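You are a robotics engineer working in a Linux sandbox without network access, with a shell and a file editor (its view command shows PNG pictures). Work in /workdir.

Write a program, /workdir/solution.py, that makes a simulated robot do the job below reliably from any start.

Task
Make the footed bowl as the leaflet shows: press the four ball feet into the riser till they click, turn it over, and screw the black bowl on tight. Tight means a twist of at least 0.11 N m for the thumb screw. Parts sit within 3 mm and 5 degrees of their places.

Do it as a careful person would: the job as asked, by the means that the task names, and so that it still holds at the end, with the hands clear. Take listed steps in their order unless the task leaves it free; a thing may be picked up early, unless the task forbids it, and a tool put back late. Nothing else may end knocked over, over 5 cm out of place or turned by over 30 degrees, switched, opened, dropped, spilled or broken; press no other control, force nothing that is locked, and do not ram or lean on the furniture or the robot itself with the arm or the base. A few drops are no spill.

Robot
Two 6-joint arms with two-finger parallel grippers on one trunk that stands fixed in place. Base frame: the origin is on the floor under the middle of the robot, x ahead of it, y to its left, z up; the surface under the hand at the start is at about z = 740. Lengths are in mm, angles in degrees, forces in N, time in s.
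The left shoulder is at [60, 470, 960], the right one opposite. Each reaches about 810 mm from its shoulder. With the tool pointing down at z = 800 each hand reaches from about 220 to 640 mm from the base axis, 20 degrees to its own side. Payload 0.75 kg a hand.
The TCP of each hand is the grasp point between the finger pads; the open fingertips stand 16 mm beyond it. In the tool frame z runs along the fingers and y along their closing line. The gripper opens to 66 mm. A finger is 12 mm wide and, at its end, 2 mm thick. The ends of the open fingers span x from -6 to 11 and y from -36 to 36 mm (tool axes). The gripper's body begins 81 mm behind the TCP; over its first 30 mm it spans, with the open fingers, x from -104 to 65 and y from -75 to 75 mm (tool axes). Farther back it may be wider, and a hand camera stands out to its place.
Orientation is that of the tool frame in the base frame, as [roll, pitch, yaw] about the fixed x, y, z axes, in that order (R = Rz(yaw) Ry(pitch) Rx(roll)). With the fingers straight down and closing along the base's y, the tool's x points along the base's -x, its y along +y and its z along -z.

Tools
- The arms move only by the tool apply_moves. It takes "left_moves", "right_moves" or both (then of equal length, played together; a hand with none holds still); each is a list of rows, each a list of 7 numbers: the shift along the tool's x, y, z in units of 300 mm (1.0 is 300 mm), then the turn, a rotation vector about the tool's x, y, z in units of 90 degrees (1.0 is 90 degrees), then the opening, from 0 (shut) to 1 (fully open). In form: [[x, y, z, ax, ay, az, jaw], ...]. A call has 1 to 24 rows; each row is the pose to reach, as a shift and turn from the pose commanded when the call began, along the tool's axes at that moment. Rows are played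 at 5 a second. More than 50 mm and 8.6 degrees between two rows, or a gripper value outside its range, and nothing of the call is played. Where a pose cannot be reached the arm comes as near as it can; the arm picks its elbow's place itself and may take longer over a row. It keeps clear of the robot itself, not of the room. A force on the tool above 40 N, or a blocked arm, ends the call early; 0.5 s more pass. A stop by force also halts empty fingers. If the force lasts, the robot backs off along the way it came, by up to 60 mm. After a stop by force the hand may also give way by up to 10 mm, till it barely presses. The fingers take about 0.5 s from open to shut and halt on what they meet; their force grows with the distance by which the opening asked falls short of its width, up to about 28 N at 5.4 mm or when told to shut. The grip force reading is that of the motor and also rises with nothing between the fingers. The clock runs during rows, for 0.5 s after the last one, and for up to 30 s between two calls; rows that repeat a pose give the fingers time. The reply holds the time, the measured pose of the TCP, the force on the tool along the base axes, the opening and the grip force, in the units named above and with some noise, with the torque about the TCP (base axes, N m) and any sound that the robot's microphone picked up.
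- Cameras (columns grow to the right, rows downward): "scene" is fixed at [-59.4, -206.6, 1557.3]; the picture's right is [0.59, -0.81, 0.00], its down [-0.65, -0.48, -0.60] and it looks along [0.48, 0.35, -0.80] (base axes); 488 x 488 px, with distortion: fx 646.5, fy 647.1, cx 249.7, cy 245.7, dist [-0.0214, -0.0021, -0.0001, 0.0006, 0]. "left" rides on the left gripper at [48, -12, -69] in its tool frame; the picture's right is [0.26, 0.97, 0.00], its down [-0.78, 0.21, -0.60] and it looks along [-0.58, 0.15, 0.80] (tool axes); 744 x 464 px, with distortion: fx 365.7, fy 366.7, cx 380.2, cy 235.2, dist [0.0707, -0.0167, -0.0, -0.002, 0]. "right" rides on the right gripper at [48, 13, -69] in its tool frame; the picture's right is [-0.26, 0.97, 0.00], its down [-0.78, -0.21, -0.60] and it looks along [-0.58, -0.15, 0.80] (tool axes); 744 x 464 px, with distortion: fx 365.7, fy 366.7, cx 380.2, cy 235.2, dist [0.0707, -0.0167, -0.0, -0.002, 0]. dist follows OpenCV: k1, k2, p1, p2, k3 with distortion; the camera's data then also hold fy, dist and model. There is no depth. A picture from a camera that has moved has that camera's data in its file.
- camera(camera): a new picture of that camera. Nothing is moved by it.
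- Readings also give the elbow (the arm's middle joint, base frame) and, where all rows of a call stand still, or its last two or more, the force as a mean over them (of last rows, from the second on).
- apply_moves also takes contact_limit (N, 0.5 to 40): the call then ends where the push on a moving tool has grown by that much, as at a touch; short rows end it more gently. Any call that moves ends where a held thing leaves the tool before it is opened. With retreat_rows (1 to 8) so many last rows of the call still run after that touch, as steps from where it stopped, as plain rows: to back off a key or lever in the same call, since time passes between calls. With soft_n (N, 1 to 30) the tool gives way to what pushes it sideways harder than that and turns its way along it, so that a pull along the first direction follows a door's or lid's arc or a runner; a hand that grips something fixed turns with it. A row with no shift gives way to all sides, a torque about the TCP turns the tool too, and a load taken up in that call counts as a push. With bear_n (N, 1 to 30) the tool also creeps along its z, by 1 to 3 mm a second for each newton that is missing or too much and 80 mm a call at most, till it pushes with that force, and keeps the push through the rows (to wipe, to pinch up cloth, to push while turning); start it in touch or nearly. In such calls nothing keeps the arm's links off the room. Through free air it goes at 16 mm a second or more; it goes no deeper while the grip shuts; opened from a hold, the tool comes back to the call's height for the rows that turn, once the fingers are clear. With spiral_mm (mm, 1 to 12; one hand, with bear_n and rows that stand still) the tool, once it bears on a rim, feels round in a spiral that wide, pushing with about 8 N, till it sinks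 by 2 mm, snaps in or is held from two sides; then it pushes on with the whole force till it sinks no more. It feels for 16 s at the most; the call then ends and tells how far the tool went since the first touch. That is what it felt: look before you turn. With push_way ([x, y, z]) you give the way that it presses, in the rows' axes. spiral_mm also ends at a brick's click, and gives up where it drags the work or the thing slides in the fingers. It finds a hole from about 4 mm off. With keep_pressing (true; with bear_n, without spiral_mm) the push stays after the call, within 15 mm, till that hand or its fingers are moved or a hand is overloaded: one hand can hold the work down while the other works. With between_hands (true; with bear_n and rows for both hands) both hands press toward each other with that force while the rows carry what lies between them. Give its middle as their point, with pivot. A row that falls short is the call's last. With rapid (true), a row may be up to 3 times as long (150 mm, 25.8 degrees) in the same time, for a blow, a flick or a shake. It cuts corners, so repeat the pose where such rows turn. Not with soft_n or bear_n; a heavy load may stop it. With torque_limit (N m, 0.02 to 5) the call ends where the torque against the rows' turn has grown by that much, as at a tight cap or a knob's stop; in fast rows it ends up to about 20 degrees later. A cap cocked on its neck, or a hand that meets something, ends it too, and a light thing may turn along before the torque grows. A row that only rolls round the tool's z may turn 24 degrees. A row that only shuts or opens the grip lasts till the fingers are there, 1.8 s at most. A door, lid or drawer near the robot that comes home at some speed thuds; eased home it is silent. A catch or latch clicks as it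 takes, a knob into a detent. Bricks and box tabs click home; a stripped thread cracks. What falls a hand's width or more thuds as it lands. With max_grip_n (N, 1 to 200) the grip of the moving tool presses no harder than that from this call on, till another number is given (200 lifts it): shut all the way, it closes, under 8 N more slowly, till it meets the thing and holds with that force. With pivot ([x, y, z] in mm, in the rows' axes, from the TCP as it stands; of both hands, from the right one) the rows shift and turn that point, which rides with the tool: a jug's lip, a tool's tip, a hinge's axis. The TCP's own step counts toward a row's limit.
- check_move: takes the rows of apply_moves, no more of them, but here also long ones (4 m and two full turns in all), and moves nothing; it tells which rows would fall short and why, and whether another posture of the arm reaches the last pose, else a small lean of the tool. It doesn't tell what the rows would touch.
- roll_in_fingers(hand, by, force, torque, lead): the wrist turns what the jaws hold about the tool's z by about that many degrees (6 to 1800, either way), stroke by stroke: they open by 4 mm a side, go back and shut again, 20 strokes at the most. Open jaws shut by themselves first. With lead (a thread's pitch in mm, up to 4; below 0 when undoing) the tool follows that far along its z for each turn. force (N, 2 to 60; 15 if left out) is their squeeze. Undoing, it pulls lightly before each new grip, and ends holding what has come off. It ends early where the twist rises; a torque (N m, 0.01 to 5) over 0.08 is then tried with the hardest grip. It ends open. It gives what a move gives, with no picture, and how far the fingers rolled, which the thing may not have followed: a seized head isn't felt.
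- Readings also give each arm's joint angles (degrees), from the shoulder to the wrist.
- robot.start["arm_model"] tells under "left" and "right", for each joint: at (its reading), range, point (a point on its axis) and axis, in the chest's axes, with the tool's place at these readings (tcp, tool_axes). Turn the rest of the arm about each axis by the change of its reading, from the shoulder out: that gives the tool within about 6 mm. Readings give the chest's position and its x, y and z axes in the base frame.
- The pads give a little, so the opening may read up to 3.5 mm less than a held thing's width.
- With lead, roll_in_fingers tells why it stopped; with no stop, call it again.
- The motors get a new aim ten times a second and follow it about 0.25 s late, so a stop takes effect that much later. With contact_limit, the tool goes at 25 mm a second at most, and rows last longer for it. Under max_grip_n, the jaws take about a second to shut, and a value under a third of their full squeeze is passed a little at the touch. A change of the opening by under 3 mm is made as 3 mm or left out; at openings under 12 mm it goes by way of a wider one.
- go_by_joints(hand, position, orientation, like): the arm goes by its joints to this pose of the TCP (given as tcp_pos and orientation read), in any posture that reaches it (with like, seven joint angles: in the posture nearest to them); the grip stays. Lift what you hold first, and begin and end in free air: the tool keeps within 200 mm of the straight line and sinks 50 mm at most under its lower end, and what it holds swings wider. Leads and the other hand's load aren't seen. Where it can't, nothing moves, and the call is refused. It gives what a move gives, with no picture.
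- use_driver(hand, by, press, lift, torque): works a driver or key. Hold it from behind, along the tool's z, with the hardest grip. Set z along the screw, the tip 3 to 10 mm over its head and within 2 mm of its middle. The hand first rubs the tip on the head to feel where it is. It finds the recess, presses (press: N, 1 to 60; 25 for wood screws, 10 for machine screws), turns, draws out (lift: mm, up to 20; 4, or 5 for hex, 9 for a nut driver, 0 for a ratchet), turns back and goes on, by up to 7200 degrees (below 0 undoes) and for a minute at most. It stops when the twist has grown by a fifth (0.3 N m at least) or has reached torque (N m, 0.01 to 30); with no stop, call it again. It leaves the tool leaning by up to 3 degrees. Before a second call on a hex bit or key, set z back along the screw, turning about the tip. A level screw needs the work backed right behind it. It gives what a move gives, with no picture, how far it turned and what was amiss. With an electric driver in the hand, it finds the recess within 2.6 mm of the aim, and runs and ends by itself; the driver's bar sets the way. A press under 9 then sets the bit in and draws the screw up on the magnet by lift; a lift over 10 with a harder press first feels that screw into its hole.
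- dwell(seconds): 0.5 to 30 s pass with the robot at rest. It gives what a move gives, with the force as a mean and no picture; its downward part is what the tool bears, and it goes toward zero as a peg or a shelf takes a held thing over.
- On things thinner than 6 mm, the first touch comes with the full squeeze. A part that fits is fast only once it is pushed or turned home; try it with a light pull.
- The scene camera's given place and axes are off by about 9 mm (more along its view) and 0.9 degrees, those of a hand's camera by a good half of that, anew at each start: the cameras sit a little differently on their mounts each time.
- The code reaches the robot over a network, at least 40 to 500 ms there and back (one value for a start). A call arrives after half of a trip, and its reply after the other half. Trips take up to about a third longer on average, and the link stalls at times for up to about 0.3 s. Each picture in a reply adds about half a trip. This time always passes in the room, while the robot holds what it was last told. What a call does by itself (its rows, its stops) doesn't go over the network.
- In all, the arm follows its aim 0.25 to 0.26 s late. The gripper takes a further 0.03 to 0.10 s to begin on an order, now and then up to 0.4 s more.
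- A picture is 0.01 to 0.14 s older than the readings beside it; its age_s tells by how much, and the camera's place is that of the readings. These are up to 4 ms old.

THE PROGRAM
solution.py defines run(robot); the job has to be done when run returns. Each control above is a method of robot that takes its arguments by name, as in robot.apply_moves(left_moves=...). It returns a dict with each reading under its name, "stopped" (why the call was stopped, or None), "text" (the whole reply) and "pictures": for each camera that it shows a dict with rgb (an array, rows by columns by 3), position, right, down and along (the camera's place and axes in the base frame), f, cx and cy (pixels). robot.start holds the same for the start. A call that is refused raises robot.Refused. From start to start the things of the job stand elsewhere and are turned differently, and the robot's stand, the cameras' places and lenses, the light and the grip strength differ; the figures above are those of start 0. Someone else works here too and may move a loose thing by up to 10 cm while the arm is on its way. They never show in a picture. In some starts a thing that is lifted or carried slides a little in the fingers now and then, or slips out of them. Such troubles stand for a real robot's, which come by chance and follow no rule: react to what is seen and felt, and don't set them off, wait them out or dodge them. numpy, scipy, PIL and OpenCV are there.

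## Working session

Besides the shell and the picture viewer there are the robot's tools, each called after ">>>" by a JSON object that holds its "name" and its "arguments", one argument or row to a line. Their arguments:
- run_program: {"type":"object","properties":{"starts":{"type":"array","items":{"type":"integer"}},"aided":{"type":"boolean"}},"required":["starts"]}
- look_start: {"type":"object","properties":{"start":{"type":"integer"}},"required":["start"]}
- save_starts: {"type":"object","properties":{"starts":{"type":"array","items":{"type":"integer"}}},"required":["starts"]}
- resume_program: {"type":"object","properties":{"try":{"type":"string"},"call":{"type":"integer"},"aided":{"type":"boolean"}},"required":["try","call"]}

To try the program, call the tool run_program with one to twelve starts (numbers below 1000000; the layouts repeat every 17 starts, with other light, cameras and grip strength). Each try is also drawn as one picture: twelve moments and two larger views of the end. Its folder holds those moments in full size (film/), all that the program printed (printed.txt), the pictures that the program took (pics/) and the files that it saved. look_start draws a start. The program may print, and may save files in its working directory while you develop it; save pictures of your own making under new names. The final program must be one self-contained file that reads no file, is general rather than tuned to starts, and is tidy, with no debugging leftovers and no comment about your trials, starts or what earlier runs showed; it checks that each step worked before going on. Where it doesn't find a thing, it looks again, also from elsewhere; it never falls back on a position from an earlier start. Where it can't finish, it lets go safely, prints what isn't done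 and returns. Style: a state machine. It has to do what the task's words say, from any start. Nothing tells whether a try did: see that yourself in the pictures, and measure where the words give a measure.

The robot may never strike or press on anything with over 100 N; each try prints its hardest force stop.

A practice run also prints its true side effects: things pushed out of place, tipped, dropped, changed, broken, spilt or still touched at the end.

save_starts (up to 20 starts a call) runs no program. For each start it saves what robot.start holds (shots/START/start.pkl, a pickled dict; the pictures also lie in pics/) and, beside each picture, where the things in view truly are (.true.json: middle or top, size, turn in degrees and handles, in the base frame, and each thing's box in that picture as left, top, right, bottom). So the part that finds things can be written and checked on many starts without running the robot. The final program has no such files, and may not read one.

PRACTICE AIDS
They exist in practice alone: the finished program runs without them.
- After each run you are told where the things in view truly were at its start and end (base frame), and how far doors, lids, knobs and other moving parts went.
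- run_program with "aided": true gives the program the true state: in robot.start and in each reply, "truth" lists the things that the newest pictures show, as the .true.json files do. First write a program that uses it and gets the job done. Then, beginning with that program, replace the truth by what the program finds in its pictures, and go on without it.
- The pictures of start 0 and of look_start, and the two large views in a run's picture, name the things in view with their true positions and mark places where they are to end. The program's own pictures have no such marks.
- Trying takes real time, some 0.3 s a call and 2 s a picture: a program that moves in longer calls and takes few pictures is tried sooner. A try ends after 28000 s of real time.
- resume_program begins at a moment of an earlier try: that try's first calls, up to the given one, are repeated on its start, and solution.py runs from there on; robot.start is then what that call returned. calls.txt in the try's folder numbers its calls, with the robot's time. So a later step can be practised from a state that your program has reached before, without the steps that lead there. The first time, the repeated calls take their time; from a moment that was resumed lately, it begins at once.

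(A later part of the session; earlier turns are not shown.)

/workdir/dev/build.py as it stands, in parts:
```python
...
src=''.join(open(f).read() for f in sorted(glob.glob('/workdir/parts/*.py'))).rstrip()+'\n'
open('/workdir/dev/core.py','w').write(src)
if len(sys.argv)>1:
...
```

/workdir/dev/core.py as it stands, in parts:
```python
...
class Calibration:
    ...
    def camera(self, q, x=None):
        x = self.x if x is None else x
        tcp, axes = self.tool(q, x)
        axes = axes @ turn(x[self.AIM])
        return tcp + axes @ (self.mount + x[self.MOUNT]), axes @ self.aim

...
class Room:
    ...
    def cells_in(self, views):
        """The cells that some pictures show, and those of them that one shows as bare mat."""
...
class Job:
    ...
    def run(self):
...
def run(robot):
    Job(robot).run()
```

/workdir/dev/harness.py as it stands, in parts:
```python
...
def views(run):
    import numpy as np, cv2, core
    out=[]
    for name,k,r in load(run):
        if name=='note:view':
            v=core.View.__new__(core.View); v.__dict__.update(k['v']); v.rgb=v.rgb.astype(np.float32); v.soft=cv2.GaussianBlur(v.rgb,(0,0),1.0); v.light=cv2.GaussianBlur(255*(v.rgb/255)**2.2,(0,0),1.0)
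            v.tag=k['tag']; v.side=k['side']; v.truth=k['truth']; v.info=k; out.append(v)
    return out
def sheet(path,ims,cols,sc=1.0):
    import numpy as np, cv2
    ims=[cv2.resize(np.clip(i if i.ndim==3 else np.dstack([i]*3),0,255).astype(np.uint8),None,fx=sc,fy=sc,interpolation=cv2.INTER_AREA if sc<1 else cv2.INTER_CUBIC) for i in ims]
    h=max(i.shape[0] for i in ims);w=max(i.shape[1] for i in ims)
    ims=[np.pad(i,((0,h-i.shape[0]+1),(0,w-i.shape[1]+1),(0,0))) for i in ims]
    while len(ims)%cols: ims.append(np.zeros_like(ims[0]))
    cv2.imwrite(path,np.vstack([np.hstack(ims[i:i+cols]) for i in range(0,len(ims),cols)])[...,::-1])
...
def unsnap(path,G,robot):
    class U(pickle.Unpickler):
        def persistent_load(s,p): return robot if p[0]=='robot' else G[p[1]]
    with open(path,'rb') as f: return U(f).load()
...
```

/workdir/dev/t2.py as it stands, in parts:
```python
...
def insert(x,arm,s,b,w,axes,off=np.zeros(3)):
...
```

>>> {"name": "run_program", "arguments": {
  "starts": [0,7],
  "aided": true
}}

```text
start 0: the program ran to its end; ended at 870 s after 488 calls; force stops 0; side effects: none; picture: runs/015_start0/film.png
truly, at the start (base frame, mm): round riser middle [387.0, 65.0, 758.0], turned -89.0 degrees; black bowl middle [400.0, 348.0, 771.0], turned -84.0 degrees; ball foot middle [506.0, 110.0, 760.0], turned -142.0 degrees; ball foot middle [493.0, 44.0, 759.0], turned 54.0 degrees; ball foot middle [304.0, 17.0, 760.0], turned 138.0 degrees; ball foot middle [277.0, 77.0, 760.0], turned 179.0 degrees; thumb screw middle [439.0, -125.0, 770.0], turned -89.0 degrees; bowl project board middle [477.0, 66.0, 752.0], turned -89.0 degrees; bowl leaflet middle [651.0, 68.0, 882.0], turned -89.0 degrees; teal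 t-shirt middle [428.0, -489.0, 772.0], its own corners (two of the hem, then the upper outer ends) [[403.0, -516.0, 741.0], [413.0, -457.0, 741.0], [398.0, -398.0, 741.0], [472.0, -533.0, 741.0]], the middle of its top edge [443.0, -465.0, 801.0], 19% lying open
truly, at the end (base frame, mm): round riser middle [383.0, 59.0, 758.0], turned -86.0 degrees; black bowl middle [400.0, 348.0, 771.0], turned -84.0 degrees; ball foot middle [409.0, 87.0, 773.0], turned 159.0 degrees; ball foot middle [355.0, 84.0, 773.0], turned 125.0 degrees; ball foot middle [358.0, 30.0, 773.0], turned -145.0 degrees; ball foot middle [412.0, 33.0, 773.0], turned -152.0 degrees; thumb screw middle [439.0, -125.0, 770.0], turned -89.0 degrees; bowl project board middle [477.0, 66.0, 752.0], turned -89.0 degrees; bowl leaflet middle [651.0, 68.0, 882.0], turned -89.0 degrees; teal t-shirt middle [428.0, -489.0, 772.0], its own corners (two of the hem, then the upper outer ends) [[403.0, -516.0, 741.0], [413.0, -457.0, 741.0], [398.0, -398.0, 741.0], [472.0, -533.0, 741.0]], the middle of its top edge [443.0, -465.0, 801.0], 19% lying open
ECOVER #304 t516
   lay at [280.  110.  761.1] cost 1.4 lean 36 tilt 76 heading -119
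-- SURVEY #309 t530
left 7 views 7 on grid 4 unseen 1 22
right 5 views 5 on grid 4 unseen 0 16
riser [385.  85. 767.] 0.8205356162179399
bowl [400. 380. 799.] 0.9763910088826108
gold [279.9 112.6 761.1] [439.1 -94.4 780. ]
-- CHECK_RISER #335 t577
riser [386.1  88.9 767. ] 62.5 [False False False False] True
-- TAKE_FOOT #338 t587
foot [280.6 111.7 761.1] tilt 82 heading -119 score 2.1 left fit lean 40 gap 10.2 cost -0.1
   held at [7.1 0.1 9.6] 22.8 True
   in hand [6.8 0.  9.4] [ 8.  -0.3  7.1] alpha 40.9 side -3.3 score 2.3
-- FIT_FOOT #353 t611
   socket [419.8  71.3 767. ] None gap 30.6 cost 0.3
Setback in FIT_FOOT: the socket is not where it was
-- RECOVER #356 t618
   lay at [490.  110.  761.1] cost 1.4 lean 36 tilt 77 heading -87
-- SURVEY #363 t632
left 7 views 7 on grid 4 unseen 1 23
right 5 views 5 on grid 4 unseen 0 13
riser [385.  90. 767.] 0.8459659024797105
bowl [400. 380. 799.] 0.9540268723611478
gold [483.7 110.5 761.1] [440.1 -99.2 780. ]
-- CHECK_RISER #389 t683
riser [386.   88.8 767. ] 46.0 [ True False  True  True] True
-- TAKE_FOOT #392 t693
foot [484.  110.6 761.1] tilt 83 heading -82 score 2.1 left fit lean 38 gap 11.0 cost 0.4
   held at [4.4 0.1 9.9] 22.8 True
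   in hand [4.1 0.1 9.7] [ 5.3 -0.2  7.4] alpha 42.5 side -0.5 score 2.4
-- FIT_FOOT #408 t724
   socket [358.7 115.2 767. ] [357.6 114.6 767. ] gap 7.3 cost 0.3
   socket [357.6 114.6 767. ] [357.8 114.8 767. ] gap 7.3 cost 0.3
   in after 1 [-0.7 -1.  -6.3]
   pushed 12 True [ -0.3  -1.4 -10.9]
-- CHECK_RISER #429 t752
riser [386.5  86.6 767. ] 68.5 [False False False False] True
-- TAKE_FOOT #431 t756
Setback in TAKE_FOOT: no loose foot was seen
-- RECOVER #431 t756
-- SURVEY #431 t756
left 7 views 7 on grid 4 unseen 0 4
right 5 views 4 on grid 4 unseen 0 7
riser [385.  85. 767.] 0.9750221079767303
bowl [405. 385. 799.] 0.7141936059903214
gold [439.  -94.8 780. ]
-- CHECK_RISER #457 t805
riser [386.6  86.6 767. ] 65.5 [False False False False] True
-- TAKE_FOOT #460 t816
Setback in TAKE_FOOT: no loose foot was seen
-- RECOVER #460 t816
-- SURVEY #460 t816
left 7 views 7 on grid 4 unseen 1 25
right 5 views 4 on grid 4 unseen 0 26
riser [385.  85. 767.] 0.9099091153237081
bowl [400. 380. 799.] 0.9720250188752456
gold [437.4 -93.5 780. ]
-- CHECK_RISER #485 t859
riser [386.5  86.6 767. ] 65.5 [False False False False] True
-- TAKE_FOOT #488 t870
Setback in TAKE_FOOT: no loose foot was seen

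start 7: the program ran to its end; ended at 902 s after 509 calls; force stops 0; side effects: ball foot is still touched; picture: runs/015_start7/film.png
truly, at the start (base frame, mm): round riser middle [380.0, 183.0, 758.0], turned -95.0 degrees; black bowl middle [410.0, 377.0, 774.0], turned 39.0 degrees; ball foot middle [237.0, -30.0, 760.0], turned 65.0 degrees; ball foot middle [392.0, -99.0, 757.0], turned 113.0 degrees; ball foot middle [476.0, 192.0, 760.0], turned -131.0 degrees; ball foot middle [297.0, 258.0, 760.0], turned 161.0 degrees; thumb screw middle [413.0, -11.0, 770.0], turned -95.0 degrees; bowl project board middle [470.0, 174.0, 752.0], turned -95.0 degrees; bowl leaflet middle [643.0, 159.0, 882.0], turned -95.0 degrees; teal t-shirt middle [428.0, -389.0, 772.0], its own corners (two of the hem, then the upper outer ends) [[403.0, -416.0, 741.0], [413.0, -357.0, 741.0], [398.0, -298.0, 741.0], [472.0, -433.0, 741.0]], the middle of its top edge [443.0, -365.0, 801.0], 19% lying open
truly, at the end (base frame, mm): round riser middle [380.0, 183.0, 758.0], turned -95.0 degrees; black bowl middle [410.0, 377.0, 774.0], turned 39.0 degrees; ball foot middle [237.0, -29.0, 760.0], turned 65.0 degrees; ball foot middle [392.0, -99.0, 757.0], turned 113.0 degrees; ball foot middle [404.0, 155.0, 819.0], turned 51.0 degrees; ball foot middle [449.0, 87.0, 760.0], turned -49.0 degrees; thumb screw middle [413.0, -11.0, 770.0], turned -95.0 degrees; bowl project board middle [470.0, 174.0, 752.0], turned -95.0 degrees; bowl leaflet middle [643.0, 159.0, 882.0], turned -95.0 degrees; teal t-shirt middle [428.0, -389.0, 772.0], its own corners (two of the hem, then the upper outer ends) [[403.0, -416.0, 741.0], [413.0, -357.0, 741.0], [398.0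, -298.0, 741.0], [472.0, -433.0, 741.0]], the middle of its top edge [443.0, -365.0, 801.0], 19% lying open; beige diamond middle [385.0, -767.0, 748.0], turned -68.0 degrees; black diamond middle [460.0, -767.0, 757.0], turned -106.0 degrees; beige diamond middle [310.0, -767.0, 748.0], turned -94.0 degrees
T_FOOT #354 t589
   socket [376.9 165.3 767. ] None gap 27.8 cost 0.2
Setback in FIT_FOOT: the socket is not where it was
-- RECOVER #356 t594
   lay at [430.  260.  761.1] cost 1.4 lean 36 tilt 80 heading 29
-- SURVEY #363 t608
left 6 views 6 on grid 4 unseen 0 16
right 4 views 1 on grid 4 unseen 1 29
riser [350. 190. 767.] 0.8016926587317829
bowl [365. 395. 799.] 0.999178105675512
gold [433.2 254.2 761.1] [403.6  -0.1 761.1] [428.7 115.6 761.1] [221.7 -27.5 761.1]
-- CHECK_RISER #385 t651
riser [350.2 192.5 767. ] 45.0 [False False False False] True
-- TAKE_FOOT #388 t662
foot [433.4 254.2 761.1] tilt 84 heading 33 score 2.2 left fit lean 36 gap 6.2 cost 0.7
   held at [5.  0.4 9. ] 22.6 True
   in hand [ 4.9 -0.   9. ] [ 5.7 -0.4  7.5] alpha 44.5 side 1.1 score 2.5
-- FIT_FOOT #403 t684
   socket [377.1 165.6 767. ] None gap 23.5 cost 0.2
Setback in FIT_FOOT: the socket is not where it was
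-- RECOVER #405 t689
   lay at [250.  140.  761.1] cost 1.5 lean 36 tilt 81 heading -106
-- SURVEY #412 t707
left 6 views 6 on grid 4 unseen 1 23
right 5 views 2 on grid 4 unseen 0 17
riser [350. 190. 767.] 0.9844907988552694
bowl [360. 390. 799.] 0.994268513056967
gold [428.1 108.  761.1] [387.8 -87.3 752.1] [221.1 -26.1 761.1] [250.1 141.2 761.1] [403.8  -1.1 761.1]
-- CHECK_RISER #439 t768
riser [350.3 192.4 767. ] 44.5 [False False False False] True
-- TAKE_FOOT #442 t778
foot [250.5 140.1 761.1] tilt 82 heading -105 score 2.2 left fit lean 38 gap 5.7 cost 0.4
   held at [4.8 0.2 9.4] 22.6 True
   in hand [4.5 0.1 9.3] [ 5.5 -0.3  7.3] alpha 42.2 side 0.8 score 2.4
-- FIT_FOOT #457 t803
   socket [376.9 165.3 767. ] None gap 29.8 cost 0.4
Setback in FIT_FOOT: the socket is not where it was
-- RECOVER #460 t813
   lay at [430.  260.  761.1] cost 1.6 lean 36 tilt 78 heading 29
-- SURVEY #467 t828
left 5 views 5 on grid 4 unseen 2 28
right 5 views 2 on grid 4 unseen 0 17
riser [350. 190. 767.] 0.8820626378335334
bowl [360. 380. 799.] 0.9444444444444444
gold [427.6 109.3 761.1] [428.6 257.  761.1] [400.1   2.8 780. ] [228.1  -4.6 780. ]
-- CHECK_RISER #489 t866
riser [350.3 192.5 767. ] 45.0 [False False False False] True
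-- TAKE_FOOT #492 t874
foot [429.5 257.7 761.1] tilt 85 heading 30 score 2.2 left fit lean 36 gap 6.2 cost 0.8
   held at [ 4.1  0.6 10.5] 22.6 True
   in hand [ 4.   0.2 10.5] [ 5.5 -0.3  7.9] alpha 44.3 side -0.1 score 2.5
-- FIT_FOOT #507 t896
   socket [377.1 165.6 767. ] None gap 28.8 cost 0.2
Setback in FIT_FOOT: the socket is not where it was
```

```bash
cd /workdir && cat > dev/show.py <<'E'
import sys; sys.path.insert(0,'/workdir/dev')
from harness import *
import cv2, numpy as np
# usage: show.py cols scale run:tagpart:slice ...
cols,sc=int(sys.argv[1]),float(sys.argv[2]); ims=[]
for a in sys.argv[3:]:
    run,tag,*sl=a.split(':'); vs=[v for v in views(run) if tag in v.tag]
    if sl: vs=vs[slice(*[int(x) if x else None for x in sl])] if len(sl)>1 else [vs[int(x)] for x in sl[0].split(',')]
    for v in vs:
        im=np.ascontiguousarray(v.rgb.astype(np.uint8)); cv2.putText(im,'%s #%d %s'%(run[4:],v.info['n'],v.tag),(5,455),0,.7,(255,0,255),2); ims.append(im)
sheet('/workdir/tmp/a.png',ims,cols,sc)
E
python3 dev/show.py 3 0.7 015_start7:fit_foot\<:0:3 015_start0:fit_foot\<:-3: 015_start0:look_at\<check:1,3,-1; grep -v '^--' runs/015_start0/printed.txt | head -50 | cut -c1-150; head -12 runs/015_start7/printed.txt
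```

```text
left 9 views 9 on grid 4 unseen 0 11
right 8 views 8 on grid 4 unseen 0 37
clash [(np.float64(0.128), 1, 1), (np.float64(0.167), 1, 0), (np.float64(0.278), 1, 2)]
riser [390.  90. 767.] 0.9414339118918019
bowl [405. 385. 799.] 0.7577847583288395
gold [499.1  65.7 761.1] [438.1 -95.  780. ] [508.  141.7 761.1] [281.9 100.8 761.1] [305.6  40.6 761.1]
riser [390.3  92.4 767. ] 45.0 [False False False False] True
foot [282.9 101.2 761.1] tilt 80 heading 117 score 1.9 left fit lean 24 gap 10.7 cost 2.1
   held at [ 4.5 -0.   8.2] 22.4 True
   in hand [ 4.5 -0.3  8.3] [ 4.5 -0.3  8.4] alpha 67.3 side -0.5 score 2.5
   lay at [280.  110.  761.1] cost 0.6 lean 12 tilt 79 heading -120
foot [278.9 108.8 761.1] tilt 69 heading -121 score 1.7 left fit lean 28 gap 12.2 cost -0.2
   held at [ 5.7 -0.   8.4] 22.8 True
   in hand [ 5.7 -0.   8.4] [ 6.9 -0.4  6. ] alpha 36.4 side -2.8 score 1.9
   socket [417.1  65.5 767. ] [416.2  65.3 767. ] gap 29.0 cost 0.2
   socket [416.2  65.3 767. ] [416.   65.3 767. ] gap 29.0 cost 0.2
   in after 1 [-1.2  1.  -8.1]
   pushed 18 True [  0.2  -0.5 -11.1]
riser [388.5  91.6 767. ] 46.0 [False False False  True] True
foot [306.   40.9 761.1] tilt 85 heading 78 score 2.2 left carry lean 0 gap 13.1 cost 0.0
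   held at [ 5.8 -0.3 10.8] 22.6 True
   lay at [280.   80.  761.1] cost 1.1 lean 0 tilt 85 heading -117
foot [280.3  79.8 761.1] tilt 84 heading -119 score 2.2 left fit lean 40 gap 3.5 cost 1.0
   held at [3.8 0.1 8.7] 22.8 True
   in hand [ 3.5 -0.   8.6] [ 4.7 -0.3  6.5] alpha 40.0 side -1.4 score 2.3
   socket [362.1  64.3 767. ] [361.  64. 767.] gap 25.0 cost 0.3
   socket [361.  64. 767.] [360.7  64.1 767. ] gap 25.0 cost 0.3
   in after 5 [ 0.1 -1.5 -4.2]
   pushed 30 True [ -1.2  -1.1 -12. ]
riser [386.9  89.1 767. ] 45.5 [False False  True  True] True
foot [508.1 141.5 761.1] tilt 85 heading -82 score 2.1 left fit lean 34 gap 12.2 cost 1.0
   held at [ 2.1  0.1 10.2] 22.8 True
   in hand [ 1.8  0.1 10.1] [ 2.9 -0.2  8.2] alpha 47.3 side -0.0 score 2.5
   socket [413.5 116.2 767. ] [412.5 116.1 767. ] gap 9.3 cost 0.3
   socket [412.5 116.1 767. ] [412.3 115.9 767. ] gap 9.3 cost 0.3
   in after 3 [-1.6  0.6 -5.3]
   pushed 27 True [ -0.6  -1.  -10.9]
riser [386.1  88.8 767. ] 46.0 [ True False  True  True] True
foot [498.5  66.3 761.1] tilt 70 heading 122 score 2.2 left carry lean 24 gap 12.5 cost 1.0
   held at [ 3.4 -0.2 11.7] 22.6 True
   lay at [490.  200.  761.1] cost 1.3 lean 12 tilt 81 heading 32
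foot [490.8 198.5 761.1] tilt 86 heading 34 score 2.0 left fit lean 36 gap 5.2 cost 1.1
   held at [3.5 0.1 9.3] 22.8 True
   in hand [ 3.7 -0.3  9.5] [ 3.5 -0.2  9.8] alpha 47.9 side 0.7 score 2.4
   socket [358.7 115.1 767. ] None gap 16.7 cost 0.3
Setback in FIT_FOOT: the socket is not where it was
   lay at [280.  110.  761.1] cost 1.6 lean 36 tilt 84 heading -121
left 5 views 5 on grid 4 unseen 0 36
right 4 views 4 on grid 4 unseen 1 31
riser [385.  90. 767.] 0.9859041237720736
-- SURVEY #0 t0
left 9 views 9 on grid 4 unseen 0 7
right 8 views 6 on grid 4 unseen 0 30
clash [(np.float64(0.152), -2, 1), (np.float64(0.21), -2, 0), (np.float64(0.327), -3, 1)]
riser [350. 190. 767.] 0.9305775789179344
bowl [360. 390. 799.] 0.9965666283887846
gold [450.2 206.6 761.1] [387.2 -86.5 752.1] [261.9 254.9 761.1] [400.1   2.5 780. ] [221.6 -28.5 761.1]
-- CHECK_RISER #36 t71
riser [350.3 192.5 767. ] 45.0 [False False False False] True
-- TAKE_FOOT #39 t83
foot [262.4 254.4 761.1] tilt 83 heading 105 score 1.8 left fit lean 34 gap 5.3 cost 1.2
   held at [5.3 0.  8.6] 22.6 True
```

View /workdir/tmp/a.png

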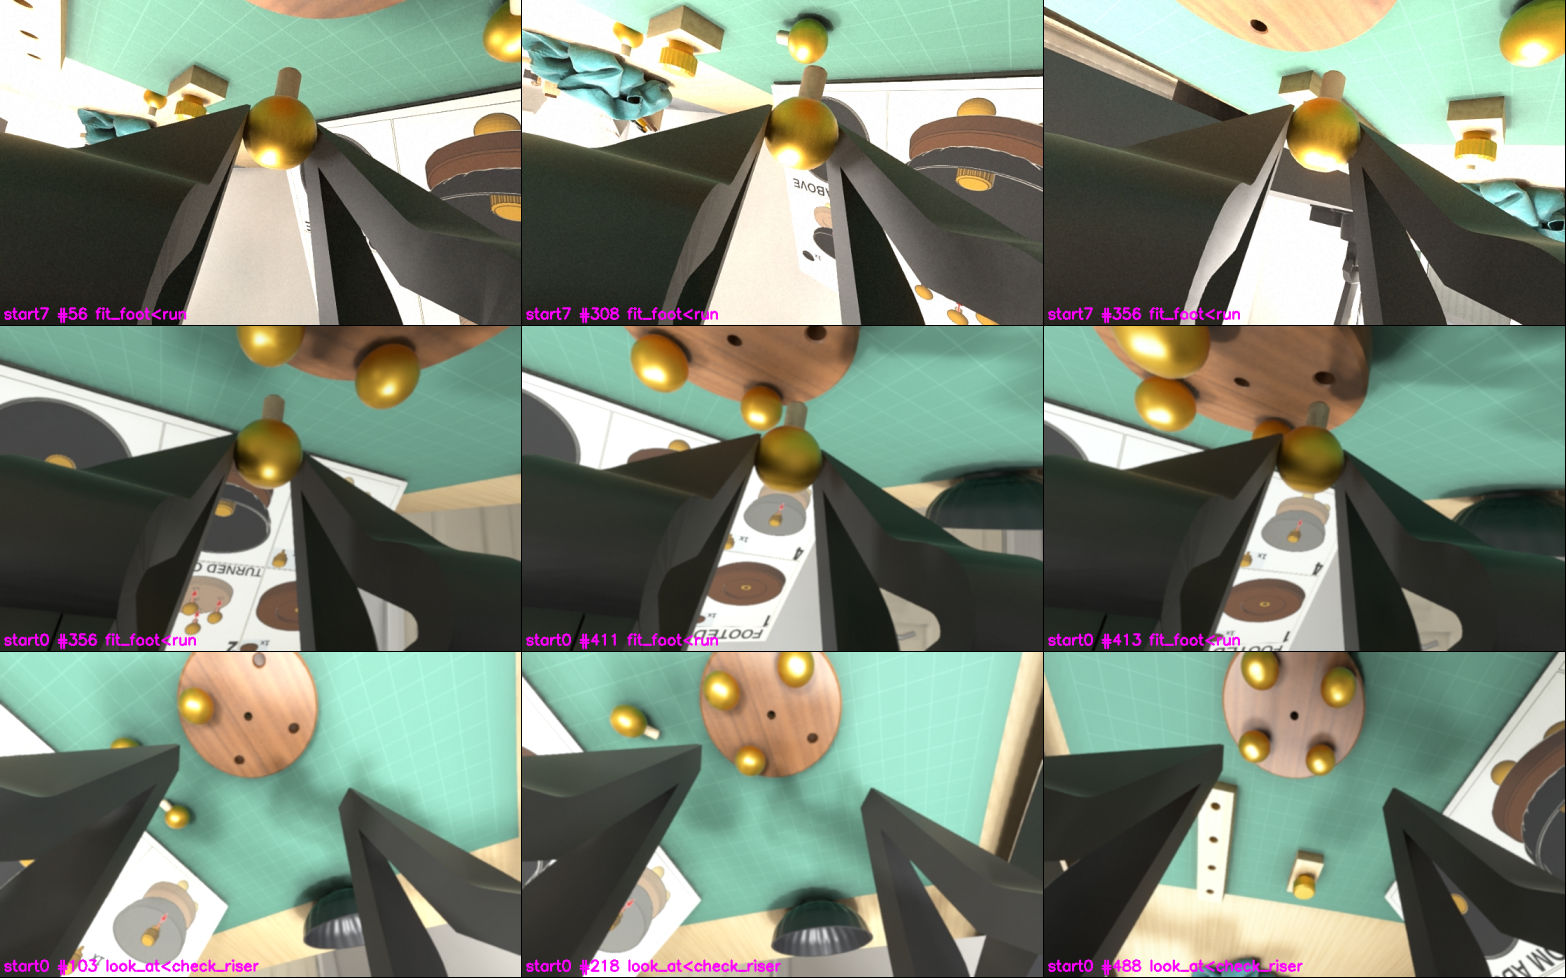

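```bash
cd /workdir/dev && cat > /tmp/a.py <<'E'
import sys; sys.path.insert(0,'/workdir/dev')
from harness import *
import core
from core import *
ims=[]
class R: pass
for run,n in (('015_start0','036'),('015_start7','036')):
    import glob
    f=sorted(glob.glob('/workdir/runs/%s/*CHECK_RISER.state'%run))[0]; job=unsnap(f,core.__dict__,None); n=int(f.split('/')[-1][:3])
    vs=[v for v in views(run) if v.info['n']<=n]
    for v in vs: v.pos,v.axes=getattr(job,v.side).cal.camera(v.q)
    (s1,b1),(s2,b2)=[job.room.cells_in([v for v in vs if v.side==s]) for s in('left','right')]
    ims.append(np.dstack([s1*80+b1*175,s2*80+b2*175,s2*80+b2*175])[::-1,::-1])
sheet('/workdir/tmp/a.png',ims,2,1.6)
E
python3 /tmp/a.py
```

```text
(no output)
```

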